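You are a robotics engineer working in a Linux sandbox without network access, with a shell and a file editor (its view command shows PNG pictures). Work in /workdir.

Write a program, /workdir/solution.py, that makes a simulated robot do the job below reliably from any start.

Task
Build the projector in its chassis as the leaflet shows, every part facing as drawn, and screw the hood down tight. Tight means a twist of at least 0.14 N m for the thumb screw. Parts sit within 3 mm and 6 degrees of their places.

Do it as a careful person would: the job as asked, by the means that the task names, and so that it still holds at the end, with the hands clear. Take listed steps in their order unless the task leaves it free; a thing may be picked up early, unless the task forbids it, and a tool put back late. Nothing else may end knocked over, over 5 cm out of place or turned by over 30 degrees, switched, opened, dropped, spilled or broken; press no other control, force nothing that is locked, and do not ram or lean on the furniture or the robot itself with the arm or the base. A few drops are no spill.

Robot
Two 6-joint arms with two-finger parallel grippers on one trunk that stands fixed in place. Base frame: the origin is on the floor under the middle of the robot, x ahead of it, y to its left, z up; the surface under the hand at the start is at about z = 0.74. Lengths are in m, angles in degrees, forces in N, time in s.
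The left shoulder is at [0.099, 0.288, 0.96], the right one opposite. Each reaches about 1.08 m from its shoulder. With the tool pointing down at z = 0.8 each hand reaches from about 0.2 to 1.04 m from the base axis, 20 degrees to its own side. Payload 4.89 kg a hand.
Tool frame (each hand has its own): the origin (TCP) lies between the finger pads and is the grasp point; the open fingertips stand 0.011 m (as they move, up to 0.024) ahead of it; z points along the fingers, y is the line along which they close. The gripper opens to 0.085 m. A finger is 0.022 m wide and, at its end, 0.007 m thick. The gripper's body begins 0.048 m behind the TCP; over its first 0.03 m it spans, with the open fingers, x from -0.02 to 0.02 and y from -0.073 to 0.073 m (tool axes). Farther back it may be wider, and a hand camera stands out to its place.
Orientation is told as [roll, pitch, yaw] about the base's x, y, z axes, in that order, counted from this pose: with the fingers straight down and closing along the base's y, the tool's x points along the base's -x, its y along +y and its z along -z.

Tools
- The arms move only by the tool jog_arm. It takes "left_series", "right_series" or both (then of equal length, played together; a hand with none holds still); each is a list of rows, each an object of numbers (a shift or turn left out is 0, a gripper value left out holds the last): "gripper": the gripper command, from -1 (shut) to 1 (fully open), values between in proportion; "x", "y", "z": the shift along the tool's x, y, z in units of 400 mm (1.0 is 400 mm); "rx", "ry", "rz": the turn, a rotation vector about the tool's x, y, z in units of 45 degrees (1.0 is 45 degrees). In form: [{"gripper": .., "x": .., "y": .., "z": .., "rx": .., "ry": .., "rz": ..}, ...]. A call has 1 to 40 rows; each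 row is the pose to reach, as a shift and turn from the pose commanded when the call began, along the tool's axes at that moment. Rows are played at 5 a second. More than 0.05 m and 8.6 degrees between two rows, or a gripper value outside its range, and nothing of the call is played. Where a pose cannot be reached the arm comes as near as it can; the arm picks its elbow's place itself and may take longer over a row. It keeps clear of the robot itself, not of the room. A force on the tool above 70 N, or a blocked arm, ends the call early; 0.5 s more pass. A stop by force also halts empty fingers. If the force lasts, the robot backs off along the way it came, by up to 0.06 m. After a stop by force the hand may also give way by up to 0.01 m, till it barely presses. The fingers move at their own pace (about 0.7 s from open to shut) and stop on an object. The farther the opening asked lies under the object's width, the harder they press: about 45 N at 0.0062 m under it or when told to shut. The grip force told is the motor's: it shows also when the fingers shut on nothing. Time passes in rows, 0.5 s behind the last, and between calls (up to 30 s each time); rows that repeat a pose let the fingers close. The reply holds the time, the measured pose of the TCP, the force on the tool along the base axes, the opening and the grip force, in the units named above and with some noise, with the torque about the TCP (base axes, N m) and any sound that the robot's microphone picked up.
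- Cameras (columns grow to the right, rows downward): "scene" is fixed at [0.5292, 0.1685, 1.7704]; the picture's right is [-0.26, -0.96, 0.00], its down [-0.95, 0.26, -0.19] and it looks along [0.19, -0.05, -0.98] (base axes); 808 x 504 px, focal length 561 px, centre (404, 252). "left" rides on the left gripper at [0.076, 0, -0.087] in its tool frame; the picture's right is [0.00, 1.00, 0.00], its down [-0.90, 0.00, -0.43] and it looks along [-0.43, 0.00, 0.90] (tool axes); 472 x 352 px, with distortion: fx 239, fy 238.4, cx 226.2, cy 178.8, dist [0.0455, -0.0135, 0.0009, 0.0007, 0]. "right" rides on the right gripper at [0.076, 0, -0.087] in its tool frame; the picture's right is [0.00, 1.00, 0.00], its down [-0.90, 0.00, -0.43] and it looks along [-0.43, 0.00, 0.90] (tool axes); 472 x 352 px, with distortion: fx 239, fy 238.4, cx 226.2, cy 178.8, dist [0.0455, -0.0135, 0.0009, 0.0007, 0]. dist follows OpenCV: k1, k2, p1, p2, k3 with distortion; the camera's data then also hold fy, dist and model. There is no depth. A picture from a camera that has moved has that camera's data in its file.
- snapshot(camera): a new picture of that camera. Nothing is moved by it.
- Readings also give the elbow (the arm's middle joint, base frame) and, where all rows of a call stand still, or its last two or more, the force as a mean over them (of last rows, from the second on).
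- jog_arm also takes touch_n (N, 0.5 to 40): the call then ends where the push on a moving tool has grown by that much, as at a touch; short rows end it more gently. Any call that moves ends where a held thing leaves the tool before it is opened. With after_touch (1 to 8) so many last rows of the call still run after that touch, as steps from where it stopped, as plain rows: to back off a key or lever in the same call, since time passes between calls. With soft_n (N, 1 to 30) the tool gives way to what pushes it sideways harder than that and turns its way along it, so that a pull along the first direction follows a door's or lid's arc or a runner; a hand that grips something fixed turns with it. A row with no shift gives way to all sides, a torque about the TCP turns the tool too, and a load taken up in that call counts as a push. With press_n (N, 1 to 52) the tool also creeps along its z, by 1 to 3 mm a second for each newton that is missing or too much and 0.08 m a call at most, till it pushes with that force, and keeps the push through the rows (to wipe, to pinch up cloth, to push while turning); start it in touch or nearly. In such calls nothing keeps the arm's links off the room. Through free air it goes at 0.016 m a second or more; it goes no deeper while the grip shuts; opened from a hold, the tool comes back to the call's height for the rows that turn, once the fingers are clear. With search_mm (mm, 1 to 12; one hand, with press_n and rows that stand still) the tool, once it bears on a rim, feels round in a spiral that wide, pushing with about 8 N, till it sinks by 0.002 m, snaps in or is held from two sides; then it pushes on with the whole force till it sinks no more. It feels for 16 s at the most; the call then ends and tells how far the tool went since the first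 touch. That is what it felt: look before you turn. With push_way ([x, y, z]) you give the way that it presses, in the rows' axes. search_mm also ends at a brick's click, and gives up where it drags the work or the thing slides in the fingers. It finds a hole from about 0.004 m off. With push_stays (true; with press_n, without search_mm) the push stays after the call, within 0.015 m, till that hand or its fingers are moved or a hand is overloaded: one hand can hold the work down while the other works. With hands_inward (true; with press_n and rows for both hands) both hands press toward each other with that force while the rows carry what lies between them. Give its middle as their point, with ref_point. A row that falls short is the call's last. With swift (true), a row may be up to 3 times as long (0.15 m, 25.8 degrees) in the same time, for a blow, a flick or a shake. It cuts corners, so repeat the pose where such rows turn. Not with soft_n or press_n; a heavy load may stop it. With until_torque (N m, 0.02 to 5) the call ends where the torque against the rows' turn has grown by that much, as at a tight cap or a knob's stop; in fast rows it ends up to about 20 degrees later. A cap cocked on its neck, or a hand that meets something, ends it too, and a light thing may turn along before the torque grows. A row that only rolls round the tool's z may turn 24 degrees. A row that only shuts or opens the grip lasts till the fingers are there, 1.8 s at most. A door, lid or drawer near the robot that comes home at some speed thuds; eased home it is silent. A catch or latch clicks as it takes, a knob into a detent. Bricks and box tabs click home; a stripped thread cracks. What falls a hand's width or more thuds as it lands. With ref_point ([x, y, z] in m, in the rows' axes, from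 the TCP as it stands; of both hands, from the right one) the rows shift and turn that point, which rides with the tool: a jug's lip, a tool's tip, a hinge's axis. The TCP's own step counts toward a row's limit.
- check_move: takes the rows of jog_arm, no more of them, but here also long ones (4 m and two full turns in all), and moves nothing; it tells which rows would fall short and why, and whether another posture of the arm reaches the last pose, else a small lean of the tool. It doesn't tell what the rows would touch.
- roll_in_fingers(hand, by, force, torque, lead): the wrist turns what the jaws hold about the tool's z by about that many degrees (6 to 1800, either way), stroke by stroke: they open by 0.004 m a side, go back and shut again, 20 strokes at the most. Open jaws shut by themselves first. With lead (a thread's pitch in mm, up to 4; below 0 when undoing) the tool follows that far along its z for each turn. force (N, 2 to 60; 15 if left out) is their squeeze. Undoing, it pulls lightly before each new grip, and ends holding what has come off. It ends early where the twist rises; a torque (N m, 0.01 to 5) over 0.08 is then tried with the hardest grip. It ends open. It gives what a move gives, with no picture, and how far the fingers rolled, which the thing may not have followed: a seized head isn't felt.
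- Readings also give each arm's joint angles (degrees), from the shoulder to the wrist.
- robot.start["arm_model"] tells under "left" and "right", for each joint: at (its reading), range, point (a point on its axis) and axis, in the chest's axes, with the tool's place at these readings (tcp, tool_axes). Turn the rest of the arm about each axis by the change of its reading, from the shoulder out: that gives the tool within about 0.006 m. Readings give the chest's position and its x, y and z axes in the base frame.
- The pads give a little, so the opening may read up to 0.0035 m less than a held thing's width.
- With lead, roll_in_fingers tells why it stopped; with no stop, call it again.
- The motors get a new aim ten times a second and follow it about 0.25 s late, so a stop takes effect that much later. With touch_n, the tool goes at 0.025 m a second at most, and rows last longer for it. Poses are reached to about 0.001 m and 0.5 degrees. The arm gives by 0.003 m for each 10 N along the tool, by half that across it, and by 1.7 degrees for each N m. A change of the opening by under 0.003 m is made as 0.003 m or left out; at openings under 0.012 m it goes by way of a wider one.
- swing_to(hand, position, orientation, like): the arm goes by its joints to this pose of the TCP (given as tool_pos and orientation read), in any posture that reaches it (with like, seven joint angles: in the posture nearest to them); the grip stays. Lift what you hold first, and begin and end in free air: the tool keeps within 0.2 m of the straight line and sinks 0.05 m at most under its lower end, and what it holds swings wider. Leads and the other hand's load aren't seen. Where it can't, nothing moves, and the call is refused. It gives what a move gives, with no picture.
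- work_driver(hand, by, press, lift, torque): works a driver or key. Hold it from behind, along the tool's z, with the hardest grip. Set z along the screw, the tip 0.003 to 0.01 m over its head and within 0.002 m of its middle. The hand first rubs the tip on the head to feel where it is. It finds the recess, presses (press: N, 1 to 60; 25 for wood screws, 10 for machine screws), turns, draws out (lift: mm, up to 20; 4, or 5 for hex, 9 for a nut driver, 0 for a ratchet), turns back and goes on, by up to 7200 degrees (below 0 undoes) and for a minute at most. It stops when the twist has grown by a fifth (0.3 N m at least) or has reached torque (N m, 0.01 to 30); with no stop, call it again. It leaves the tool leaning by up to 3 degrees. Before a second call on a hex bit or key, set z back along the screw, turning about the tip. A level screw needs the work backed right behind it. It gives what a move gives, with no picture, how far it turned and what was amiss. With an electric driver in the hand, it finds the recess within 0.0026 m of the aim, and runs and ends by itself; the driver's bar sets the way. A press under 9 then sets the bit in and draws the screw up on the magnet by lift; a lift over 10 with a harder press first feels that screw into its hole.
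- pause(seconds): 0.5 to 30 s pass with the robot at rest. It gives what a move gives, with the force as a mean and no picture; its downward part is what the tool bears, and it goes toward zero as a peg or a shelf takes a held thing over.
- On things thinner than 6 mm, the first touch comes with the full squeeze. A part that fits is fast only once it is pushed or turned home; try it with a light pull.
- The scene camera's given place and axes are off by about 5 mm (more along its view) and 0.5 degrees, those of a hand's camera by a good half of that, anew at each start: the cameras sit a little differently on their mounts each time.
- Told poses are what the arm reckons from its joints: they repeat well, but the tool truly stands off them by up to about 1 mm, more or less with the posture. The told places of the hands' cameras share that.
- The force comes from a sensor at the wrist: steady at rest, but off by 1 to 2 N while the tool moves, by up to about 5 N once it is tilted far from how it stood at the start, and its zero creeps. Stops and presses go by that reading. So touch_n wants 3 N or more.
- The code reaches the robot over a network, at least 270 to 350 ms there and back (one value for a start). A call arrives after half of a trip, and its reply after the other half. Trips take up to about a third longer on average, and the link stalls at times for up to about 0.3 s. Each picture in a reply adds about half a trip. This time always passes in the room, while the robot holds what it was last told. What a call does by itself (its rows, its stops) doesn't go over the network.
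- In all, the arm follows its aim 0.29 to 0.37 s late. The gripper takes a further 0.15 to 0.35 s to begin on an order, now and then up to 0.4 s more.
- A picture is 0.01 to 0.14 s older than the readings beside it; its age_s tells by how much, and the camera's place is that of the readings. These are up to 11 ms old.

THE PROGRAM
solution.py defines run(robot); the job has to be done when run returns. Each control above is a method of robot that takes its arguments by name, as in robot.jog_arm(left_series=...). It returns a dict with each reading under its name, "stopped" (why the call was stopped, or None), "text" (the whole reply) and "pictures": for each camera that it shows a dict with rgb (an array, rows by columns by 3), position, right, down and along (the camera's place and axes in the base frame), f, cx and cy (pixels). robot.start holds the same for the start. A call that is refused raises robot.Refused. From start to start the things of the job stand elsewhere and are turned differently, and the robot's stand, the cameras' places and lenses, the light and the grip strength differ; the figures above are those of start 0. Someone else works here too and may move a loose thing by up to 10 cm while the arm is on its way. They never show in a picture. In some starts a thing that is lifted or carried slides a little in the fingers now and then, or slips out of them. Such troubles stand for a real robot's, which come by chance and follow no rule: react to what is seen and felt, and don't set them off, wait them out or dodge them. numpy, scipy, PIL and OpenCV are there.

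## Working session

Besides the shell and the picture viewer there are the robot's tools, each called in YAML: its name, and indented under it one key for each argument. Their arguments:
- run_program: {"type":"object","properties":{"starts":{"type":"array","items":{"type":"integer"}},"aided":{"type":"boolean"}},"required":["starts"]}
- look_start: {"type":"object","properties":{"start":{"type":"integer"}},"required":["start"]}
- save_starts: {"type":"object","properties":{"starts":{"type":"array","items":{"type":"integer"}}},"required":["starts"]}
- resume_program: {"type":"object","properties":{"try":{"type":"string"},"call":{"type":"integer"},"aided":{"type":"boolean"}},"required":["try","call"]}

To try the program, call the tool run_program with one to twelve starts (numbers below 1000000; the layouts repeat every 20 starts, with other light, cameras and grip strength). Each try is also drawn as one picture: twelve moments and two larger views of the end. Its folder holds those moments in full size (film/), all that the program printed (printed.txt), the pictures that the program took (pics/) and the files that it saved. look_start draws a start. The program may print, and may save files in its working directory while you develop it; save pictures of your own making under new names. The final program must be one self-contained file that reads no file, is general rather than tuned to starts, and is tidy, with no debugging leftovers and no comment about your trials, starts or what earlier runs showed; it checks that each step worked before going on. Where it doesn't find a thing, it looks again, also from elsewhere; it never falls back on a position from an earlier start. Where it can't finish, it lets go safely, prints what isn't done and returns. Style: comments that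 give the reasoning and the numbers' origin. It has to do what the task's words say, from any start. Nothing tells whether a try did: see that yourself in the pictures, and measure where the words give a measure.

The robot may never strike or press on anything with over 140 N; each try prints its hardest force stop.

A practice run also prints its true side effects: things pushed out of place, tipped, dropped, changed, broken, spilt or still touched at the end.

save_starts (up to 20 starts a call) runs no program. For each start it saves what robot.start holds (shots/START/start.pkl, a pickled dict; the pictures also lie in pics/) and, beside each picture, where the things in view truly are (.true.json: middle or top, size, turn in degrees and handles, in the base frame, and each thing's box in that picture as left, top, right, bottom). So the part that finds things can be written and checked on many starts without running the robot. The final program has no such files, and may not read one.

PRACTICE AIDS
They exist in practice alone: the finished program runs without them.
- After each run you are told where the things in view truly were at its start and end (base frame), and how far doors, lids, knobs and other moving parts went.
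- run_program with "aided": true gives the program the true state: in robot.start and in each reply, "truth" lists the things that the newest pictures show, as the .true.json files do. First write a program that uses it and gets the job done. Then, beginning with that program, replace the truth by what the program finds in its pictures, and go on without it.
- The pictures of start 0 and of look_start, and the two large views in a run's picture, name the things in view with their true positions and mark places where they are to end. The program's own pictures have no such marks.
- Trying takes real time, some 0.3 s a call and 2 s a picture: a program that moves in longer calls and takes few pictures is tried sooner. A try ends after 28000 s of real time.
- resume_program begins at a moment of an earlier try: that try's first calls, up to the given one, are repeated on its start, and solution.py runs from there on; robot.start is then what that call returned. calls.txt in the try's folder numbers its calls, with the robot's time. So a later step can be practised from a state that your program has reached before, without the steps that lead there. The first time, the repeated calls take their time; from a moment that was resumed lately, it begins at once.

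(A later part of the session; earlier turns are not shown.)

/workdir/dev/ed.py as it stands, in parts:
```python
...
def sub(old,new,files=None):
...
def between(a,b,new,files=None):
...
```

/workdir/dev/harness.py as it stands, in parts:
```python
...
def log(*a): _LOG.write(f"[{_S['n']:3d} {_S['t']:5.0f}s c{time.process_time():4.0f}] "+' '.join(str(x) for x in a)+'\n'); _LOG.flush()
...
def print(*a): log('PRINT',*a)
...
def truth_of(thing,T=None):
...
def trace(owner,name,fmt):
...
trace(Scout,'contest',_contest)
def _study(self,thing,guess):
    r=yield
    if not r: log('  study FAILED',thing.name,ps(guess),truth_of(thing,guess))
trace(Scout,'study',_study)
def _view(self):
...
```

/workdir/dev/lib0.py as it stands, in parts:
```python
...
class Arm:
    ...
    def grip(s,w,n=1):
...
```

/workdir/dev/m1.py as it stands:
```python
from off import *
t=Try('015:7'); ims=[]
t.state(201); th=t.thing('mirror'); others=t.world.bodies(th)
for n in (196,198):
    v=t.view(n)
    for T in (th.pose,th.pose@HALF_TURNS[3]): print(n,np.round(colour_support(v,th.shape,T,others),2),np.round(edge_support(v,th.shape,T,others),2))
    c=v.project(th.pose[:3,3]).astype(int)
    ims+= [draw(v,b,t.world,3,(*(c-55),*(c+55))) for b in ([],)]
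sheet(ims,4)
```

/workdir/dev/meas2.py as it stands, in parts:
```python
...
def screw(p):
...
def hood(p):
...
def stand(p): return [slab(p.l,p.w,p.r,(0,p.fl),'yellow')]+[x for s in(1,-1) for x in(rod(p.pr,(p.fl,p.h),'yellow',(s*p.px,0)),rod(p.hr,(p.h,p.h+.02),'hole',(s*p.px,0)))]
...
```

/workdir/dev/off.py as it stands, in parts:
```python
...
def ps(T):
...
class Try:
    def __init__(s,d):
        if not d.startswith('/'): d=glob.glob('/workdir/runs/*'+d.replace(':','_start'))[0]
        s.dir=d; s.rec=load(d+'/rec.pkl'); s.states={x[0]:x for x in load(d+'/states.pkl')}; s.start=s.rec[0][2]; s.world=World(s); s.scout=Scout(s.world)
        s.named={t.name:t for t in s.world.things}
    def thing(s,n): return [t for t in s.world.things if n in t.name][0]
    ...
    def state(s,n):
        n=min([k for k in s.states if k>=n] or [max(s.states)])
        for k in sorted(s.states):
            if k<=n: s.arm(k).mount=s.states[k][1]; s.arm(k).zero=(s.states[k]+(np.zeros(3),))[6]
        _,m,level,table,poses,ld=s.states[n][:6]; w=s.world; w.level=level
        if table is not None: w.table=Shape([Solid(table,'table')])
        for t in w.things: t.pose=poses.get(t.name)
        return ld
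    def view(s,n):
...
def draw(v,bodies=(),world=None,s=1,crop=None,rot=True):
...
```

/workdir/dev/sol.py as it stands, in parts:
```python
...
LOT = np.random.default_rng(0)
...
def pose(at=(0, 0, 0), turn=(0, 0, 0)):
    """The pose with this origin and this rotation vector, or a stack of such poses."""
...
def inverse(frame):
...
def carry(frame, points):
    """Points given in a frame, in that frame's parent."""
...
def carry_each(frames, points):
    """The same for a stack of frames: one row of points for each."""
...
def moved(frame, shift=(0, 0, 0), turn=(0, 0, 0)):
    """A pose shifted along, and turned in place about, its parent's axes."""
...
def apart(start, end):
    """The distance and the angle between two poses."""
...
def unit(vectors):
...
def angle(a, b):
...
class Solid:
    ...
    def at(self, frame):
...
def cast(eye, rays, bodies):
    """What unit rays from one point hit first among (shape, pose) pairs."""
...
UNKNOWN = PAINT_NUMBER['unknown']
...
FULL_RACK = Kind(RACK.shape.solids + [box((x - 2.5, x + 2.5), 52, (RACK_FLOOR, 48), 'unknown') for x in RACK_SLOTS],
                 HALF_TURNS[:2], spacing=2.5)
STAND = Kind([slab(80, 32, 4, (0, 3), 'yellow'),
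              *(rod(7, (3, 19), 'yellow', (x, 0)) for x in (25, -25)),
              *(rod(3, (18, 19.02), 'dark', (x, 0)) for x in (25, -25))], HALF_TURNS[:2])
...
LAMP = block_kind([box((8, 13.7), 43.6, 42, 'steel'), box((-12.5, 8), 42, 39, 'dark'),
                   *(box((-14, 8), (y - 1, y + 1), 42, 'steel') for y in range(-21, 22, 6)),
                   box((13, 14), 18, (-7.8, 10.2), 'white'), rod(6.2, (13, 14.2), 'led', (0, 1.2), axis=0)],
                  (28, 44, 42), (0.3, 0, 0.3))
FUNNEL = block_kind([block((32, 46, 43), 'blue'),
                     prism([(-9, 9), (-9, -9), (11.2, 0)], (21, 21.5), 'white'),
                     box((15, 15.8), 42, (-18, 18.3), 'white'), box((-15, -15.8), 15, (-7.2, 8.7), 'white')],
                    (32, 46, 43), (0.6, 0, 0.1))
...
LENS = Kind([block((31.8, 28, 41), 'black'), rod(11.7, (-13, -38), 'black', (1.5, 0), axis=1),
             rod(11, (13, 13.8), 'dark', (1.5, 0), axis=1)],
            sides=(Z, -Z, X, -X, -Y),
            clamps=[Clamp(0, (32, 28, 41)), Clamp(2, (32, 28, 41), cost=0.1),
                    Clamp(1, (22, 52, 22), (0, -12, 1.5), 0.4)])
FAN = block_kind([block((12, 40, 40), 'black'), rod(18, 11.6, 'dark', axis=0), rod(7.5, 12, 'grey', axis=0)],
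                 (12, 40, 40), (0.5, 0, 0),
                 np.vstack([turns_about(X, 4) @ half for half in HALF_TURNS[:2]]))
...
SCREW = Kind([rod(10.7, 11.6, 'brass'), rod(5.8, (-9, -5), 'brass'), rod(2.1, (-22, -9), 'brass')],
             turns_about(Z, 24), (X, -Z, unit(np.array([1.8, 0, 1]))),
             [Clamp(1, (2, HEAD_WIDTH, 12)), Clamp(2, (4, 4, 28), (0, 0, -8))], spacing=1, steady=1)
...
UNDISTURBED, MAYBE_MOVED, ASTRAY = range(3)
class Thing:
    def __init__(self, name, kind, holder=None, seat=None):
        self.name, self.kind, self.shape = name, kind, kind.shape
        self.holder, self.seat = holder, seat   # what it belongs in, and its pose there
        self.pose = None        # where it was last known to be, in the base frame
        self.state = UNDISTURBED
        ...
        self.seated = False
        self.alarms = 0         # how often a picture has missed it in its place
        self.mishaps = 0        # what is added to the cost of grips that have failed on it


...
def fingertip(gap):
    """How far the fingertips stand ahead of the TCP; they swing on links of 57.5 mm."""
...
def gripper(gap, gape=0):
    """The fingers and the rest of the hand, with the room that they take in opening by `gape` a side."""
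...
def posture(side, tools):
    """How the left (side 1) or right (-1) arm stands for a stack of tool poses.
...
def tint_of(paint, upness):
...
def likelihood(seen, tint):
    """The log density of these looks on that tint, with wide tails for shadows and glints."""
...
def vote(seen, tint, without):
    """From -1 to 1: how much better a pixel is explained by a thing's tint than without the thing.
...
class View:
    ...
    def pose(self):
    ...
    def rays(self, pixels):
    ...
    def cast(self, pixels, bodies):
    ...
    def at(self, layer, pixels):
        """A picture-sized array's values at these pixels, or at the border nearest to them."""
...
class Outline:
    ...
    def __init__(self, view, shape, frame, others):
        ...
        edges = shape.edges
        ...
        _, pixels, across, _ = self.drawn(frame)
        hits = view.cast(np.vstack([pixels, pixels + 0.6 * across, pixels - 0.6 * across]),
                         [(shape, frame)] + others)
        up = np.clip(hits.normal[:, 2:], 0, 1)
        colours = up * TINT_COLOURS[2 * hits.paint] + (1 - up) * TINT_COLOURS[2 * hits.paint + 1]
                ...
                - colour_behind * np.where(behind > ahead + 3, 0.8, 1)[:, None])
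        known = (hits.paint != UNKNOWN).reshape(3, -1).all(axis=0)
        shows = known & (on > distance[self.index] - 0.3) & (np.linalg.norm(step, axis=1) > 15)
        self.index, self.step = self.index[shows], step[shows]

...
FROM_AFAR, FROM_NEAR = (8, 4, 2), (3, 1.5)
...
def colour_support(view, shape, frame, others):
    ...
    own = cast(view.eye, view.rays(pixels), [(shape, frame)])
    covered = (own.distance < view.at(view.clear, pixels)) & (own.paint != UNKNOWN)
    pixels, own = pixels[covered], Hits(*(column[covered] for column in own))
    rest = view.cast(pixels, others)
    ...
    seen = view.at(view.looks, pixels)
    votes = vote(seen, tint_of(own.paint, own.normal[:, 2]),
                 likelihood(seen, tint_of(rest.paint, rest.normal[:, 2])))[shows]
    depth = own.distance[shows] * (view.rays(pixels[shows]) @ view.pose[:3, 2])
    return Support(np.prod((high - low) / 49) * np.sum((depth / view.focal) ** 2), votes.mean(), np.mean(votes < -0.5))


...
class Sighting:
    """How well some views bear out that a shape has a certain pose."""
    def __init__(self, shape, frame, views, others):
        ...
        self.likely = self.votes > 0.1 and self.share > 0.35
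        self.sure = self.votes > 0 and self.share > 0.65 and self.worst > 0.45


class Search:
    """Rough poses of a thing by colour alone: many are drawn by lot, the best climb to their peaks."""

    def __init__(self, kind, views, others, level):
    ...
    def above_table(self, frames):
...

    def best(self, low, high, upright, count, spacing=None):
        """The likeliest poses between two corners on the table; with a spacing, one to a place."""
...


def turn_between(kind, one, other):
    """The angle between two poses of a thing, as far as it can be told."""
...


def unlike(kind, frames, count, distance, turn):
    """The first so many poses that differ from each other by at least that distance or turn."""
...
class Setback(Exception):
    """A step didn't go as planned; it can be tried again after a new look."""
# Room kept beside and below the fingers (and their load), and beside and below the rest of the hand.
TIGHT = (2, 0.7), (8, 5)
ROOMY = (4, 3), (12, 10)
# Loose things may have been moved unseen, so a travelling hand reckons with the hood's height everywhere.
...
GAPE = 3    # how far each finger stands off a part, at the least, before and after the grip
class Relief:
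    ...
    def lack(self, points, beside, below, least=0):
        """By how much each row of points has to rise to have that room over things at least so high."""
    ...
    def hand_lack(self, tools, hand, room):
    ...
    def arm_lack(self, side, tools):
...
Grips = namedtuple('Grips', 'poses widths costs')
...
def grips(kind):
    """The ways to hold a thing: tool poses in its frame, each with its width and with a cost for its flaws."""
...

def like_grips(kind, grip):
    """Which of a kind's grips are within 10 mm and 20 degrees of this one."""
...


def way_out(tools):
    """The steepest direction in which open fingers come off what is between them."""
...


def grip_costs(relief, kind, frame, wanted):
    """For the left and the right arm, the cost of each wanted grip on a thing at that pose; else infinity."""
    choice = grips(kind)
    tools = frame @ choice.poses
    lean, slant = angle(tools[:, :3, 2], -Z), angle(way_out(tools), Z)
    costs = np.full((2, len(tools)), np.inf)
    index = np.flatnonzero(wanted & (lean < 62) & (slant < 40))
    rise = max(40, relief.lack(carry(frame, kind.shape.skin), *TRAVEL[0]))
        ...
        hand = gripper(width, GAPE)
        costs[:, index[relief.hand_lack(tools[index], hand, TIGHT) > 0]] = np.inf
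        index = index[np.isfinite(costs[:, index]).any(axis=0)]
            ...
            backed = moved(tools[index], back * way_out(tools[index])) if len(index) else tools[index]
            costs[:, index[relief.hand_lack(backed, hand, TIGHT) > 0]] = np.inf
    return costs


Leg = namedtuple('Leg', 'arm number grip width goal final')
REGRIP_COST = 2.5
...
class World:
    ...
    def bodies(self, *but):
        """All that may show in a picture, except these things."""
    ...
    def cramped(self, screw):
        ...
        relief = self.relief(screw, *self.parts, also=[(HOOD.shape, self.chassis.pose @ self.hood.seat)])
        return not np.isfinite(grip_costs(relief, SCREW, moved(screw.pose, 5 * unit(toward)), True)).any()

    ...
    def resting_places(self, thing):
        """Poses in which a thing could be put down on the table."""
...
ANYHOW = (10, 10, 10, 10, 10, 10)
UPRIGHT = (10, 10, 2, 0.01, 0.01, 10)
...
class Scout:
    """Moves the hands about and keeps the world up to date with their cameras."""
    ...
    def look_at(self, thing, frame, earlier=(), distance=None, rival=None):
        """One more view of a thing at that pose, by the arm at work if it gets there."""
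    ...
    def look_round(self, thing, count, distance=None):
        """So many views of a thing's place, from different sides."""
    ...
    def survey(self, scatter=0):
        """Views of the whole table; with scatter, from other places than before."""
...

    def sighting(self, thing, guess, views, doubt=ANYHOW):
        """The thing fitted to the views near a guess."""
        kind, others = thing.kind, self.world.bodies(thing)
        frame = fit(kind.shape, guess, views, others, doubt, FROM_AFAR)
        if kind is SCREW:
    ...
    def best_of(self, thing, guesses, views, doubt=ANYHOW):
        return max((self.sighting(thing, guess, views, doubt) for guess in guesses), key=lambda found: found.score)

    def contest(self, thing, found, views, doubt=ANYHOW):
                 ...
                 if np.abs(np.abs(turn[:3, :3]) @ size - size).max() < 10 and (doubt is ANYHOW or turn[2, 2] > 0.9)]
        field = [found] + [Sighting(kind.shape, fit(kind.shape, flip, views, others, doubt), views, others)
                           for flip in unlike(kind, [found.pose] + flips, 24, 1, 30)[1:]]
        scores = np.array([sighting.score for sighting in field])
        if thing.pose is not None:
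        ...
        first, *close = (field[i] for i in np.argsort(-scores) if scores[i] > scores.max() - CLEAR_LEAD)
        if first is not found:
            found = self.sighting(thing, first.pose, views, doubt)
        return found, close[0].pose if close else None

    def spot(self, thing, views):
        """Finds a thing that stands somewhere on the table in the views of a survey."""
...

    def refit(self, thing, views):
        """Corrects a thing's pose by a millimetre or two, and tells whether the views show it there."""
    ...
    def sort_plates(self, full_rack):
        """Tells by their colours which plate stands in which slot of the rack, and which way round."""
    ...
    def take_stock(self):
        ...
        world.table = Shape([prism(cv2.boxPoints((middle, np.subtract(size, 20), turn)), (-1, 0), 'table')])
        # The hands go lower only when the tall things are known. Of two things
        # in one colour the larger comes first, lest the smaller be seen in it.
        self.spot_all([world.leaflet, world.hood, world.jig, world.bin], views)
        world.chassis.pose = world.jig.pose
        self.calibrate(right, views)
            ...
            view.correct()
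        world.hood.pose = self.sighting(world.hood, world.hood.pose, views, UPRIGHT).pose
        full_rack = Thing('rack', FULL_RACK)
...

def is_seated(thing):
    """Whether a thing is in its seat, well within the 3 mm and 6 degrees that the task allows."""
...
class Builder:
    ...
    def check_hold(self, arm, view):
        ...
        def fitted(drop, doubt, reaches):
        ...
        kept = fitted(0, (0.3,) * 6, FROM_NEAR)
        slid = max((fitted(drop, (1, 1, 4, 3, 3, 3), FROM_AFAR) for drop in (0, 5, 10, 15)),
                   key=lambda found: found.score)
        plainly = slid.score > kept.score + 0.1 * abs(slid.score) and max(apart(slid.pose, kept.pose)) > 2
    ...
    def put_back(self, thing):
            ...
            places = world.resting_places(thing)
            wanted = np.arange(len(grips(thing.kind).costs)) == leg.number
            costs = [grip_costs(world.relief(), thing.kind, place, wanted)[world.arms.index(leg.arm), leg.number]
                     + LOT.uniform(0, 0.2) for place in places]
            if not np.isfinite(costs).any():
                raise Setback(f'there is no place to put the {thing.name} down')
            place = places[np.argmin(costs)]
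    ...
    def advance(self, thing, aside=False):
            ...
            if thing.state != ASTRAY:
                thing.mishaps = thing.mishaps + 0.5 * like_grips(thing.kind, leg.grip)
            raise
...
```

View /workdir/dev/out/m.png

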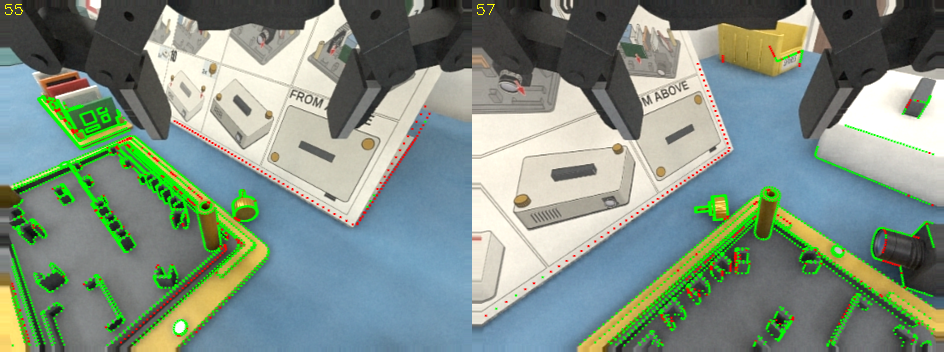

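```bash
cd /workdir/dev; cat > g2.py <<'EOF'
from off import *
t=Try('015:12'); t.state(59); w=t.world; th=t.thing('second thumb')
relief=w.relief(th); rng=np.random.default_rng(0); N=30000
for width in (22,28):
    roll=rng.uniform(-40,40,N); head=rng.uniform(-62,62,N); aside=rng.uniform(-8,8,N); depth=rng.uniform(1,5,N); flip=rng.integers(2,size=N)*180
    ax=th.pose[:3,2]; y=np.cross(Z,ax) if width==22 else ax; c=th.pose[:3,3]-(8*ax if width==28 else 0)
    B=pose(c); B[:3,:3]=np.c_[np.cross(y,-Z),y,-Z]
    T=B@pose(turn=np.outer(roll,X))@pose(turn=np.outer(head,Y))@pose(np.c_[aside,0*aside,depth-fingertip(width)],np.outer(flip,Z))
    for side in (1,-1):
        lo=posture(side,T); k=np.flatnonzero(lo.possible&(lo.stretch<809)); h=gripper(width,GAPE)
        f=relief.lack(carry_each(T[k],h.fingers.skin),*TIGHT[0]); k=k[f<3]; f=f[f<3]
        b=relief.lack(carry_each(T[k],h.body.skin),*TIGHT[1]); a=relief.arm_lack(side,T[k]); hi=posture(side,pose(72*Z)@T[k])
        rows=np.c_[roll[k],head[k],aside[k],depth[k],lo.stretch[k]-809,hi.stretch-809,a,f,b]
        print(width,side,'feasible',(rows[:,4:].max(1)<=0).sum(),'w/o rise',(rows[:,[4,6,7,8]].max(1)<=0).sum()); print(rows[np.argsort(rows[:,[4,6,7,8]].max(1))][:6])
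EOF
python g2.py; cat plan1.py | head -50
```

```text
22 1 feasible 0 w/o rise 0
[]
22 -1 feasible 6 w/o rise 10
[[ 15.24  12.69   5.82   1.52  -1.98   5.19 -50.39  -2.    -1.1 ]
 [ 16.61  14.37   5.48   1.72  -5.16   1.72 -59.9   -1.12  -0.87]
 [ 15.34  13.98   6.28   1.59  -6.4    0.57 -49.61  -1.9   -0.7 ]
 [ 13.57  11.73   6.69   1.73  -2.07   5.23 -52.1   -2.63  -0.55]
 [ 17.68  17.99   7.23   1.58 -14.87  -8.61 -64.87  -1.11  -0.52]
 [ 20.92  18.58   7.63   1.2   -8.1   -1.99 -54.93  -0.43  -2.21]]
28 1 feasible 0 w/o rise 0
[[-21.13  28.85   5.83   1.94  -1.24  -0.54 -61.43   2.57   3.94]
 [-18.63  28.48   7.35   1.64  -0.57   0.53 -65.15   0.66   4.04]
 [-23.42  41.16   7.42   1.1  -32.88 -36.92 -14.24   2.48   4.51]
 [-21.54  31.28   5.58   1.82  -9.08  -9.25 -55.79   2.88   5.12]
 [-20.65  31.23   6.22   2.17  -8.84  -8.91 -56.91   2.52   5.49]
 [-19.37  29.27   2.03   1.    -7.67  -7.04 -61.56   2.91   6.  ]]
28 -1 feasible 0 w/o rise 1
[[  7.3   -5.05   2.17   1.03  -4.92   2.66 -57.25  -0.16 -22.22]
 [  4.91   1.03   6.35   2.    -8.92  -1.55 -58.01   0.    -2.39]
 [  7.38  -5.33   3.84   1.04  -3.52   4.05 -56.98   0.02 -24.31]
 [  7.68  -5.99   7.22   1.09  -0.96   6.55 -56.21   0.17 -27.54]
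 [  6.7   -1.97   5.97   1.68  -8.52  -1.12 -57.39   0.31 -27.85]
 [  8.66  -7.91   5.36   1.15  -0.52   6.94 -55.05   0.38 -11.99]]
"""Kinematic dry run of the planner and routes on all layouts, with true poses and no vision."""
from off import *
import json,time
def layout(n):
    class R: start=pickle.load(open(f'/workdir/shots/{n}/start.pkl','rb'))
    b=Builder(R); w=b.world; tr=[]
    for f in glob.glob(f'/workdir/shots/{n}/**/*.true.json',recursive=True):
        j=json.load(open(f)); tr+=j if isinstance(j,list) else j['things']
    used=[]
    for th in w.loose+[w.chassis,w.leaflet]:
        key=th.name.split()[-1] if 'fresnel' not in th.name else 'fresnel'
        x=[x for x in tr if key in x['name'] and x['centre'] not in used]
        if not x: continue
        x=x[0]; used.append(x['centre'])
        T=pose(turn=x['yaw']*Z)@(pose(turn=180*Z)@SCREW.resting(X) if th.kind is SCREW else pose())
        T[:3,3]=np.array(x['centre'])*1000-T[:3,:3]@(th.shape.corners.max(0)+th.shape.corners.min(0))/2; th.pose=T
    c=w.parts[4].pose[:3,3]*(1,1,0)+(-60,-285,740)
    w.jig.pose=w.chassis.pose=pose(c,-90*Z); w.rack.pose=pose(c+(60,245,0),-90*Z); w.stand.pose=pose(c+(-135,-100,0),-90*Z); w.bin.pose=pose(c+(350,-440,0))
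    if w.leaflet.pose is None: w.leaflet.pose=pose(c+(260,-20,0),-90*Z)
    w.table=Shape([box((c[0]-245,c[0]+432),(c[1]-600,c[1]+600),(-1,0),'table')])
    for a in w.arms: a.readings[a.name+'_finger_gap']=.085
    def follow(arm,path,stride=None):
        T=path[-1]; arm.readings[arm.name+'_tool_pos']=T[:3,3]/1000; arm.readings[arm.name+'_orientation']=Rotation.from_matrix((T@inverse(DOWN))[:3,:3]).as_euler('xyz',degrees=True)
    Arm.follow=follow; Arm.open_to=lambda a,g:a.readings.update({a.name+'_finger_gap':g/1000})
    class V:
        def __init__(s,a): s.eye=carry(a.pose,CAMERA_AT)
    Scout.view=lambda s:V(s.arm)
    for a in w.arms: a.follow([moved(a.pose,(HIGH-a.pose[2,3])*Z)])
    return b
def dry(b,th,aside=False):
    w,s=b.world,b.scout; out=''; s.arm=w.nearer_arm(th)
    for _ in range(5):
        v=s.look_round(th,2); base=angle(v[0].eye-th.pose[:3,3],v[1].eye-th.pose[:3,3])
        if base<25: out+='base%.0f!'%base
        leg=plan(w,th,s.arm,aside); a=leg.arm; T=th.pose@leg.grip
        out+='%s%d:%.0f>%.0f%s'%(a.name[0],leg.width,angle(T[:3,2],-Z),angle((leg.goal@leg.grip)[:3,2],-Z),'' if leg.final else '+')
        s.travel(a,s.raised(a,moved(T,35*way_out(T)))); a.follow([moved(T,35*way_out(T))]); a.open_to(leg.width); a.load=th; a.hold=inverse(leg.grip)
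        s.travel(a,s.raised(a,leg.goal@leg.grip)); a.load=None; th.pose=leg.goal; a.follow([moved(leg.goal@leg.grip,35*Z)])
        if leg.final or aside: s.look_round(th,2); return out.replace(':0>0','')
    return out+'LOOP'
if __name__=='__main__':
  for n in map(int,sys.argv[1:]):
    b=layout(n); out=[]; t0=time.time()
    for sc in b.world.screws:
        if b.world.cramped(sc):
            try: out.append('A:'+dry(b,sc,True))
            except Setback as e: out.append(f'[aside {e}]'); b.scout.arm.load=None
    for th in b.world.loose:
        if th.pose is None: th.pose=th.holder.pose@th.seat; out.append('?'); continue
        try: out.append(dry(b,th))
```

```bash
cd /workdir/dev; cp -r src out/src_015; cat > /tmp/e.py <<'EOF'
import sys; sys.path.insert(0,'/workdir/dev')
from ed import *
# ---- vision
between('''    def best(self, low, high, upright, count, spacing=None):''','''def turn_between''','''    def climb(self, place, upright):
        """The best poses near a place, bred from many that are drawn there."""
        radius = self.kind.shape.radius
        frames = self.draw(place + LOT.normal(0, radius / 5, (400, 2)), upright)
        frames = frames[np.argsort(-self.scores(frames, 32, -0.6))[:12]]
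        freedom = np.array([[1, 1, 0], [0, 0, 1]]) if upright else np.ones((2, 3))
        for size in np.geomspace(0.25, 0.04, 8 if upright else 14):
            steps = LOT.normal(0, size, (len(frames), 8, 2, 3)) * freedom * [[0.5 * radius], [45]]
            steps[:, 0] = 0
            steps = steps.reshape(-1, 2, 3)
            brood = self.above_table(moved(frames.repeat(8, axis=0), steps[:, 0], steps[:, 1]))
            scores = self.scores(brood).reshape(-1, 8)
            frames = brood[8 * np.arange(len(frames)) + scores.argmax(axis=1)]
        return unlike(self.kind, frames[np.argsort(-scores.max(axis=1))], 3, radius / 6, 20)

    def best(self, low, high, upright):
        """Likely poses between two corners on the table."""
        radius = self.kind.shape.radius
        count = int(np.clip(20 * np.prod(high - low) / radius ** 2, 2000, 30000))
        frames = self.draw(LOT.uniform(low, high, (count, 2)), upright)
        # A pose drawn by lot fits only in part, so at first its misses count little against it.
        frames = frames[np.argsort(-self.scores(frames, 16, -0.15))[:count // 20]]
        # The smaller a thing, the more places pass for it.
        places = unlike(self.kind, frames, max(2, 400 // radius), 0.7 * radius, 180)
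        frames = np.array([frame for place in places for frame in self.climb(place[:2, 3], upright)])
        scores = self.scores(frames)
        return frames[scores > max(0, 0.15 * scores.max())]


''')
sub('''        known = (hits.paint != UNKNOWN).reshape(3, -1).all(axis=0)
''','''        # A face that is seen at under 4 degrees is too narrow to show its colour.
        grazed = np.abs(np.sum(hits.normal * view.rays(samples), axis=1)) < 0.07
        known = ((hits.paint != UNKNOWN) & ~grazed).reshape(3, -1)[1:].all(axis=0)
''')
sub('''        hits = view.cast(np.vstack([pixels, pixels + 0.6 * across, pixels - 0.6 * across]),
                         [(shape, frame)] + others)
''','''        samples = np.vstack([pixels, pixels + 0.6 * across, pixels - 0.6 * across])
        hits = view.cast(samples, [(shape, frame)] + others)
''')
sub('''    covered = (own.distance < view.at(view.clear, pixels)) & (own.paint != UNKNOWN)
''','''    covered = own.distance < view.at(view.clear, pixels)
''')
sub('''    votes = vote(seen, tint_of(own.paint, own.normal[:, 2]),
                 likelihood(seen, tint_of(rest.paint, rest.normal[:, 2])))[shows]
''','''    votes = vote(seen, tint_of(own.paint, own.normal[:, 2]), likelihood(seen, tint_of(rest.paint, rest.normal[:, 2])))
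    # A mirror explains any colour a little, so only a plain match with its back outvotes it.
    votes = np.where(own.paint == UNKNOWN, 0.3, votes)[shows]
''')
# ---- scout
between('''        field = [found] + [Sighting(''','''        scores = np.array([sighting.score''','''        field = [found] + [self.sighting(thing, flip, views, doubt, FROM_NEAR)
                           for flip in unlike(kind, [found.pose] + flips, 24, 1, 30)[1:]]
''')
sub('''        kind, others = thing.kind, self.world.bodies(thing)
        size =''','''        kind = thing.kind
        size =''')
sub('''        if first is not found:
            found = self.sighting(thing, first.pose, views, doubt)
        return found, close''','''        return first, close''')
sub('''def sighting(self, thing, guess, views, doubt=ANYHOW):''','''def sighting(self, thing, guess, views, doubt=ANYHOW, reaches=FROM_AFAR):''')
sub('''guess, views, others, doubt, FROM_AFAR)''','''guess, views, others, doubt, reaches)''')
between('''    def spot(self, thing, views):''','''    def refit(self''','''    def search(self, thing, views, upright, near=None, reach=0):
        """Sightings of a thing within that reach of a pose, or anywhere on the table."""
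        corners = self.world.table.corners[:, :2] if near is None else near[None, :2, 3]
        guesses = Search(thing.kind, views, self.world.bodies(thing), self.world.level).best(
            corners.min(axis=0) - reach, corners.max(axis=0) + reach, upright)
        return [self.sighting(thing, guess, views, UPRIGHT if upright else ANYHOW) for guess in guesses]

    def spot(self, things, views, share):
        """Finds things that stand on the table and show that share of their edges in a survey.

        It surveys again from elsewhere for those still missing. Only the bin may be absent.
        """
        for again in (False, True, True):
            if again:
                views += self.survey(40)
            # Of two things in one colour the larger comes first, lest the smaller be seen in it.
            for thing in sorted(things, key=lambda thing: -thing.shape.radius):
                if thing.pose is None and (sightings := self.search(thing, views, True)):
                    found, _ = self.contest(thing, max(sightings), views, UPRIGHT)
                    if found.likely and found.share > share:
                        thing.pose = found.pose
            missing = [thing.name for thing in things if thing.pose is None and thing is not self.world.bin]
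            if not missing:
                return
        raise Setback(f'the {missing[0]} is nowhere to be seen')

    def study(self, thing, guess):
        """Looks at a guess from several sides till the thing's pose is certain, and notes whether it is seated."""
        views, rival = [self.look_at(thing, guess)], None
        while len(views) < 5:
            views.append(self.look_at(thing, guess, views, rival=rival))
            found = self.sighting(thing, guess, views)
            if not found.sure or thing.tumbled:
                found = max([found] + self.search(thing, views, False, guess, 40))
            if found.score <= 0:
                break
            found, rival = self.contest(thing, found, views)
            # Views that were aimed beside the thing are too poor to settle its pose.
            aimed_well, guess = apart(guess, found.pose)[0] < 25, found.pose
            if found.sure and aimed_well and rival is None:
                thing.tumbled = False
                break
        if not found.sure:
            raise Setback(f'the {thing.name} is not there')
        # Of poses that look alike, the one turned least from the last known is kept.
        known = guess if thing.kind is SCREW else thing.pose
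        thing.pose = min(guess @ thing.kind.alike, key=lambda frame: apart(frame, known)[1])
        if apart(thing.pose, thing.holder.pose @ thing.seat)[0] < 10:
            self.refit(thing.holder, views)
        thing.seated = is_seated(thing)

    def guesses(self, thing):
        """Where a thing may be: where it was, near there, or anywhere on the table."""
        def likeliest(views, *where):
            sightings = self.search(thing, views, True, *where) + self.search(thing, views, False, *where)
            return unlike(thing.kind, [found.pose for found in sorted(sightings)[::-1]], 3, thing.shape.radius, 180)

        if thing.state == ASTRAY:
            drop = self.world.relief(thing).lack(carry(thing.pose, thing.shape.skin), 0, 0)
            thing.pose = moved(thing.pose, min(drop, 0) * Z)
        else:
            yield thing.pose
        with suppress(Setback):
            # A thing is moved by 100 at most, and rolls about as far when it falls.
            yield from likeliest(self.look_round(thing, 3, 280), thing.pose, 160)
        yield from likeliest(self.survey(40))

    def locate(self, thing):
        """Finds a thing exactly, wherever it is now."""
        try:
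            for guess in self.guesses(thing):
                with suppress(Setback):
                    return self.study(thing, guess)
            raise Setback(f'the {thing.name} is nowhere to be seen')
        finally:
            thing.state = UNDISTURBED

''')
sub('''for guess in guesses), key=lambda found: found.score)''','''for guess in guesses))''')
sub('''return max((self.sighting(thing, guess, views, doubt) for guess in guesses))''','''return max(self.sighting(thing, guess, views, doubt) for guess in guesses)''')
sub('''        slid = max((fitted(drop, (1, 1, 4, 3, 3, 3), FROM_AFAR) for drop in (0, 5, 10, 15)),
                   key=lambda found: found.score)''','''        slid = max(fitted(drop, (1, 1, 4, 3, 3, 3), FROM_AFAR) for drop in (0, 5, 10, 15))''')
sub('''self.worst > 0.45

''','''self.worst > 0.45

    def __lt__(self, other):
        return self.score < other.score

''')
between('''        # The hands go lower only when the tall things''','''        world.chassis.pose = world.jig.pose''','''        # The hands go lower only when the tall things are known. Few edges fit before the calibration.
        tall = [world.leaflet, world.hood, world.bin]
        self.spot([world.jig, *tall], views, 0.35)
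''')
between('''        world.hood.pose = self.sighting(world.hood''','''def is_seated''','''        for thing in tall:
            if thing.pose is not None:
                thing.pose = self.sighting(thing, thing.pose, views, UPRIGHT).pose
        full_rack = Thing('rack', FULL_RACK)
        self.spot([full_rack], views, 0.55)
        self.sort_plates(full_rack)
        self.spot([world.stand, *world.loose], views, 0.65)


''')
# ---- planner
between('''def like_grips(kind, grip):''','''def way_out''','''def grips_between(kind, frame):
    """Grips drawn by lot in the gaps between those listed ones that come from above."""
    listed = grips(kind)
    near = some_of(listed, LOT.choice(np.flatnonzero((frame @ listed.poses)[:, 2, 2] < -0.5), 4000))
    aside, deeper, pitch, roll = LOT.uniform(-1, 1, (4, len(near.costs), 1))
    tips = pose(np.outer(fingertip(near.widths), Z))
    change = pose((8 if kind is SCREW else 2) * aside * X + (1 + deeper) * Z, 7.5 * pitch * Y)
    return near._replace(poses=pose(turn=7.5 * (kind is SCREW) * roll * Z) @ near.poses @ tips @ change @ inverse(tips))


def some_of(choice, which):
    return Grips(*(column[which] for column in choice))


def wary(choice, thing):
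    """The grips, those within 10 mm and 20 degrees of one that has failed on this thing made dearer."""
    for failed in thing.mishaps:
        off = inverse(failed) @ choice.poses
        alike = (np.linalg.norm(off[:, :3, 3], axis=1) < 10) & (Rotation.from_matrix(off[:, :3, :3]).magnitude() < 0.35)
        choice = choice._replace(costs=choice.costs + 0.5 * alike)
    return choice


''')
sub('''def grip_costs(relief, kind, frame, wanted):
    """For the left and the right arm, the cost of each wanted grip on a thing at that pose; else infinity."""
    choice = grips(kind)
''','''def grip_costs(relief, kind, choice, frame, room=TIGHT):
    """For the left and the right arm, what each grip costs on a thing at that pose; infinity if it won't do."""
''')
sub('np.flatnonzero(wanted & (lean < 62) & (slant < 40))','np.flatnonzero((lean < 62) & (slant < 40))')
sub('relief.hand_lack(tools[index], hand, TIGHT)','relief.hand_lack(tools[index], hand, room)')
sub('relief.hand_lack(backed, hand, TIGHT)','relief.hand_lack(backed, hand, room)')
sub('''TIGHT = (2, 0.7), (8, 5)
''','''SNUG = (1, 0.3), (5, 3)
TIGHT = (2, 0.7), (8, 5)
''')
between('''Leg = namedtuple''',None,'''def reaching_grips(relief, thing):
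    """Grips that reach a thing where it is, with their costs for either arm.

    In a tight corner where no listed grip does, others are tried, at last with less room to spare.
    """
    for attempt, room in enumerate(10 * [TIGHT] + 20 * [SNUG]):
        choice = wary(grips_between(thing.kind, thing.pose) if attempt else grips(thing.kind), thing)
        costs = choice.costs + grip_costs(relief, thing.kind, choice, thing.pose, room)
        fine = np.isfinite(costs).any(axis=0)
        if fine.any():
            return some_of(choice, fine), costs[:, fine]
    raise Setback(f'no grip reaches the {thing.name}')


Leg = namedtuple('Leg', 'arm grip width goal final')
REGRIP_COST = 2.5


def plan(world, thing, at_work, aside=False):
    """The next carry toward a thing's seat: straight there, or to a place on the table to take it anew.

    With `aside` it is always the latter.
    """
    kind, relief = thing.kind, world.relief(thing)

    def costs_at(places, choice):
        return np.reshape([grip_costs(relief, kind, choice, place) for place in places], (-1, 2, len(choice.costs)))

    def onward_from(stops):
        """The cost of the way on from each stop: first of going straight to a seat, then with more stops."""
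        listed = wary(grips(kind), thing)
        seated = costs_at(seats, listed).min(axis=0)
        for wanted in filter(np.any, (np.isfinite(seated).any(axis=0), listed.costs < 1.5)):
            there, onward = costs_at(stops, some_of(listed, wanted)), seated[:, wanted]
            for _ in range(3):
                rest = REGRIP_COST + (there + listed.costs[wanted] + onward).min(axis=(1, 2), keepdims=True)
                onward = np.minimum(onward, (there + rest).min(axis=0, initial=np.inf))
            yield rest

    first, start = reaching_grips(relief, thing)
    start += [[0.3 * (arm is not at_work)] for arm in world.arms]
    seats = [] if aside else [thing.holder.pose @ thing.seat @ turn for turn in kind.alike if turn[2, 2] > 0.9]
    goals, totals = seats, start + costs_at(seats, first)
    if totals.min(initial=np.inf) > start.min() + REGRIP_COST:
        stops = world.resting_places(thing)
        so_far = start + costs_at(stops, first)
        for rest in [0] if aside else onward_from(stops):
            if np.isfinite(so_far + rest).any():
                goals, totals = seats + stops, np.vstack([totals, so_far + rest])
                break
    if not np.isfinite(totals).any():
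        raise Setback(f'no grip leads the {thing.name} to its seat')
    goal, arm, number = np.unravel_index(np.argmin(totals), totals.shape)
    return Leg(world.arms[arm], first.poses[number], first.widths[number], goals[goal], goal < len(seats))
''')
sub('''grip_costs(relief, SCREW, moved(screw.pose, 5 * unit(toward)), True)''','''grip_costs(relief, SCREW, grips(SCREW), moved(screw.pose, 5 * unit(toward)))''')
between('''            wanted = np.arange(len(grips''','''            if not np.isfinite(costs).any():
                raise Setback(f'there is no place''','''            held = Grips(leg.grip[None], np.array([leg.width]), np.zeros(1))
            costs = [grip_costs(world.relief(), thing.kind, held, place)[world.arms.index(leg.arm), 0]
                     + LOT.uniform(0, 0.2) for place in places]
''')
sub('''thing.mishaps = thing.mishaps + 0.5 * like_grips(thing.kind, leg.grip)''','''thing.mishaps.append(leg.grip)''')
sub('''        self.mishaps = 0        # what is added to the cost of grips that have failed on it''','''        self.mishaps = []       # the grips that have failed on it''')
sub('''def _study(self,thing,guess):
    r=yield
    if not r: log('  study FAILED',thing.name,ps(guess),truth_of(thing,guess))
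trace(Scout,'study',_study)''','''def _study(self,thing,guess,f=Scout.study):
    try: return f(self,thing,guess)
    except Setback as e: log('  study FAILED',e,ps(guess),truth_of(thing,guess)); raise
Scout.study=_study''',H)
EOF
python /tmp/e.py && cat > s2.py <<'EOF'
"""Benchmark of the survey spotting on recorded tries."""
from off import *
import time
from multiprocessing import Pool
def truth(t,key):
    out={}
    for r in t.rec[:30]:
        for x in r[2].get('truth') or []:
            if key in x['name']: out[tuple(x['centre'])]=x
    return list(out.values())
def one(a):
    run,seed=a; sol.LOT.bit_generator.state=np.random.default_rng(seed).bit_generator.state
    t=Try(run); ks=sorted(t.states); w=t.world
    t.state(min(k for k in ks if t.states[k][4].get('lamp') is not None)); views=[t.view(n) for n in ks[:10]]
    things=[x for x in [w.stand]+w.loose if x.kind in (STAND,LAMP,FUNNEL,LENS,FAN,SCREW)]; old=w.stand.pose
    for x in things: x.pose=None
    t.scout.survey=lambda *a:(out.append('AGAIN'),[])[1]; t0=time.process_time(); out=[]; sh=[]
    c=t.scout.contest
    def contest(*a): r=c(*a); sh.append(r[0].share); return r
    t.scout.contest=contest
    try: t.scout.spot(things,views,.65)
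    except Setback as e: out.append(str(e))
    for th in things[1:]:
        if th.pose is None: continue
        mid=carry(th.pose,(th.shape.corners.max(0)+th.shape.corners.min(0))/2)
        d=min(np.linalg.norm(np.array(x['centre'])*1000-mid) for x in truth(t,th.name.split()[-1]))
        if d>4: out.append('%s off %.0f'%(th.name,d))
    print(run,seed,'%.0fs'%(time.process_time()-t0),'min share %.2f'%min(sh),out,flush=True)
if __name__=='__main__':
    runs=[d for a in sys.argv[2:] for d in sorted(glob.glob('/workdir/runs/'+a+'*'))]
    Pool(2).map(one,[(r,s) for r in runs for s in range(int(sys.argv[1]))],1)
EOF
export OMP_NUM_THREADS=1; timeout 560 python s2.py 1 014 015 | sed 's#/workdir/runs/##'; tail -qn1 ../runs/015_*/log.txt
```

```text
014_start11 0 57s min share 0.78 []
014_start0 0 66s min share 0.76 ['fan off 4']
014_start14 0 60s min share 0.79 []
014_start18 0 51s min share 0.83 []
014_start9 0 47s min share 0.85 []
014_start2 0 76s min share 0.65 ['AGAIN']
015_start1 0 62s min share 0.69 []
015_start12 0 59s min share 0.87 []
015_start15 0 50s min share 0.85 []
015_start16 0 45s min share 0.85 []
015_start17 0 49s min share 0.89 []
015_start3 0 45s min share 0.92 []
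015_start5 0 45s min share 0.73 ['lens unit off 6', 'fan off 5', 'second thumb screw off 4']
015_start7 0 38s min share 0.82 ['lamp off 4', 'fan off 5', 'first thumb screw off 4', 'second thumb screw off 4']
[407  1275s c  65] END pics 107
[134   294s c  41] END pics 63
[599  1698s c  95] END pics 181
[486  1436s c  75] END pics 133
[591  1682s c  94] END pics 171
[636  1777s c 125] END pics 193
[468  1090s c  89] END pics 142
[443  1356s c  69] END pics 116
```

```bash
cd /workdir/dev; sed -i 's/            if k<=n: s.arm(k).mount=/            if k<=n or n>47: s.arm(k).mount=/' off.py; export OMP_NUM_THREADS=1; python m1.py; (timeout 1500 python s2.py 2 014 015 > out/s2.txt 2>&1 &) ; sleep 560; sed 's#/workdir/runs/##' out/s2.txt
```

```text
196 [917.96   0.12   0.31] [263.78   0.91]
196 [917.96   0.54   0.  ] [244.39   0.94]
198 [256.17   0.86   0.  ] [165.7    0.97]
198 [256.17   0.86   0.  ] [165.71   0.97]
014_start0 0 55s min share 0.82 []
014_start0 1 57s min share 0.82 []
014_start11 0 50s min share 0.83 []
014_start11 1 53s min share 0.83 []
014_start14 0 59s min share 0.79 []
014_start14 1 57s min share 0.79 []
014_start18 0 51s min share 0.82 []
014_start18 1 54s min share 0.83 []
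014_start2 0 61s min share 0.83 []
014_start2 1 60s min share 0.83 []
014_start9 0 45s min share 0.85 []
014_start9 1 46s min share 0.85 []
015_start1 0 56s min share 0.70 []
015_start1 1 54s min share 0.70 []
015_start12 0 52s min share 0.87 []
015_start12 1 50s min share 0.87 []
015_start15 0 46s min share 0.86 []
015_start15 1 47s min share 0.86 []
015_start16 0 44s min share 0.87 []
015_start16 1 43s min share 0.87 []
```

```bash
cd /workdir/dev; export OMP_NUM_THREADS=1; sleep 120; tail -8 out/s2.txt | sed 's#/workdir/runs/##'; cat > g3.py <<'EOF'
from off import *
import time
t=Try('015:12'); t.state(59); w=t.world; th=t.thing('second thumb'); T=th.pose
views=[t.view(n) for n in sorted(t.states)[:10]]
for x in (w.leaflet,w.bin):
    s=t.scout.sighting(x,x.pose,views,UPRIGHT); print(x.name,ps(x.pose),ps(s.pose),s.share); x.pose=s.pose
print([x for r in t.rec[:30] for x in r[2].get('truth') or [] if 'leaflet' in x['name']][:1])
for k in range(6):
    th.pose=moved(T,LOT.normal(0,.6,3),LOT.normal(0,1,3)); t0=time.time()
    try:
        l=plan(w,th,w.arms[1],True); G=th.pose@l.grip; print(l.arm.name,l.width,ps(l.goal),'lean %.0f slant %.0f'%(angle(G[:3,2],-Z),angle(way_out(G),Z)),carry(l.grip,[0,0,fingertip(l.width)]),w.relief(th).hand_lack(G[None],gripper(l.width,3),TIGHT),'%.0fs'%(time.time()-t0))
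    except Setback as e: print(e)
EOF
python g3.py
```

```text
015_start17 1 50s min share 0.89 []
015_start17 0 53s min share 0.89 []
015_start3 0 47s min share 0.92 []
015_start3 1 47s min share 0.92 []
015_start5 0 47s min share 0.90 []
015_start5 1 49s min share 0.90 []
015_start7 0 45s min share 0.93 []
015_start7 1 45s min share 0.93 []
leaflet (1075.6 23.9 741.0|-0.0 -0.0 -87.9) (1068.6 25.6 743.2|-0.0 -0.0 -87.6) 0.9547827925673558
bin (1156.4 -470.4 739.5|0.0 -0.0 0.8) (1154.1 -470.3 739.4|0.0 -0.0 0.2) 0.49283847083773774
[{'name': 'projector leaflet', 'centre': [1.069, 0.026, 0.873], 'size': [0.42, 0.193, 0.265], 'yaw': -88.0, 'tilt': 0, 'foot_top_z': [0.74, 1.005]}]
right 22 (635.0 -240.0 750.8|-35.2 -84.9 -35.2) lean 11 slant 4 [ 0.31 -0.03 -7.37] [-0.62] 0s
right 22 (635.0 -240.0 750.8|-35.2 -84.9 -35.2) lean 22 slant 15 [ 1.   -0.24 -7.79] [-0.12] 1s
right 22 (635.0 -240.0 750.8|0.0 -90.0 0.0) lean 11 slant 5 [ 0.51 -0.05 -6.14] [-0.3] 0s
right 28 (635.0 -240.0 750.8|100.8 -41.8 100.8) lean 10 slant 1 [-0.07 -7.51 -8.  ] [6.42] 0s
right 22 (635.0 -240.0 750.8|-35.2 -84.9 -35.2) lean 19 slant 12 [-0.19  0.04 -5.87] [14.63] 0s
right 22 (635.0 -240.0 750.8|-35.2 -84.9 -35.2) lean 9 slant 4 [ 0.27 -0.02 -5.14] [-0.34] 0s
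```

```bash
cd /workdir; cat > dev/errs.py <<'EOF'
import re,glob,sys,numpy as np
np.set_printoptions(precision=1,suppress=True)
by={}
for d in sorted(sum((glob.glob('/workdir/runs/'+a+'*') for a in sys.argv[1:]),[])):
    E={'l':[],'r':[]}
    for l in open(d+'/log.txt'):
        m=re.search(r'seen (.*) [2-5] ([lr]) .*ERR\((\S+) (\S+) (\S+) ',l)
        if m and 'UNSURE' not in l:
            e=[float(x) for x in m.groups()[2:]]
            if max(map(abs,e))<6: E[m[2]].append(e); by.setdefault(m[1].split()[-1],[]).append(e)
    print(d[14:],*[(a,len(e),np.mean(e,0),np.std(e,0)) for a,e in E.items() if e])
print({k:round(float(np.mean(v,0)[2]),1) for k,v in by.items()})
EOF
python dev/errs.py 014 015 | sed 's/array//g; s/[()]//g'
```

```text
014_start0 'l', 20, [-0.1, -1. ,  1. ], [0.3, 0.3, 0.3] 'r', 9, [-0.4, -0.9,  1.1], [0.3, 0.3, 0.2]
014_start11 'l', 7, [-0.6,  0. ,  1.1], [0.3, 0.2, 0.3] 'r', 30, [-0.5,  0.1,  0.8], [0.2, 0.3, 0.3]
014_start14 'l', 16, [-0.4,  0.1,  1.5], [0.3, 0.3, 0.4] 'r', 18, [-0.3,  0.4,  1.7], [0.5, 0.3, 0.5]
014_start18 'l', 30, [0.3, 0.3, 1.4], [0.3, 0.3, 0.3] 'r', 3, [0.2, 0.2, 1.4], [0.2, 0.1, 0.1]
014_start2 'l', 25, [0.1, 0.9, 0.2], [0.3, 0.4, 0.3] 'r', 7, [ 0.1,  0.7, -0.2], [0.4, 0.2, 0.3]
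014_start9 'l', 15, [-0.4, -1. ,  2.1], [0.4, 0.3, 0.4] 'r', 16, [-0.3, -0.8,  1.7], [0.4, 0.3, 0.3]
015_start1 'l', 16, [ 1. , -0.1,  1.1], [0.4, 0.5, 0.3] 'r', 13, [ 1. , -0.1,  0.7], [0.3, 0.4, 0.4]
015_start12 'r', 20, [-0.7, -0.4,  0.4], [0.1, 0.2, 0.2]
015_start15 'l', 20, [0.7, 0.1, 1.3], [0.3, 0.3, 0.4] 'r', 23, [0.9, 0.3, 1.1], [0.3, 0.3, 0.4]
015_start16 'l', 32, [1.1, 0.8, 1.1], [0.4, 0.3, 0.3] 'r', 6, [1.3, 1. , 0.7], [0.3, 0.4, 0.2]
015_start17 'l', 40, [-0.3, -1.4,  0.9], [0.4, 0.3, 0.4] 'r', 11, [-0.6, -1.6,  0.8], [0.3, 0.4, 0.2]
015_start3 'l', 39, [ 0.2,  0.7, -0.5], [0.3, 0.3, 0.4] 'r', 5, [-0.3,  0.9, -0.5], [0.3, 0.2, 0.1]
015_start5 'l', 33, [ 0.5, -1.1,  2.2], [0.3, 0.3, 0.4] 'r', 10, [ 0.2, -0.9,  1.7], [0.3, 0.3, 0.2]
015_start7 'l', 21, [-0.6, -0.6,  1.6], [0.4, 0.3, 0.4] 'r', 11, [-0.7, -0.4,  1.6], [0.4, 0.3, 0.2]
{'lamp': 1.0, 'funnel': 1.7, 'lens': 1.1, 'panel': 1.1, 'mirror': 0.9, 'unit': 1.2, 'board': 1.1, 'fan': 1.0, 'hood': 1.1, 'screw': 0.7}
```

```bash
cd /workdir/dev; export OMP_NUM_THREADS=1; (python plan1.py 0 5 9 11 > out/p1.txt 2>&1 & python plan1.py 12 14 17 8 > out/p2.txt 2>&1; wait); cat out/p1.txt out/p2.txt; python build.py dev drop=0.6 maxdrops=4 seed=2 "only=['fresnel','panel','mirror','board','screw']"
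```

```text
0 [830.  70.] l44 l46 l52 l52 l52 l5:15>15 l32 l56 r40:15>15 r16:15>15 l22:30>60 r22+r22:30>60 Tr3 Tl0 15s
5 [730.  20.] l44 l46 l52 l52 l52 l52 r32 l56 l40 r16 l28+l22:30>60 l22:30>60 Tl0 Tl0 12s
9 [730. -80.] r44 l46 l52 l52 l52 l5:15>15 r32 l56 l40 r16 r22:30>60 r28:15>15+r22:30>60 Tr0 Tr0 12s
11 [ 830. -130.] A:r28+ r44 r46 l52:30>30 r5:15>15 l52:30>30 r5:30>30 l32:15>15 r5:15>15 r40 r16 r22:30>60 r22:30>60 Tr0 Tr0 10s
12 [830. -30.] A:r22:15>15+ l44 l46 l52:15>15 l52:15>15 l52:15>15 r5:45>45 r32:15>15 l56 l40 r16 r22:30>60 r22:30>60 Tr0 Tr0 15s
14 [830. -80.] A:r28:15>15+ r44 l46:15>15 l52:15>15 l5:15>15 l52:30>30 r5:30>30 r32 l56 r40 r16 l22:45>45 r22:30>60 Tr0 Tr0 10s
17 [780.  70.] l44 l46 l52 l52 l52 l52 l32 l56 l40 r16 l22:15>15+l22:30>60 r22:30>60 Tr0 Tr0 12s
8 [ 780. -130.] r44 r46 l52:15>15 r52:15>15 l52:15>15 r5:15>15 l32:15>15 r56 r40 r16 r22:30>60 r28+r22:30>60 Tr0 Tr0 11s
1967 lines
```

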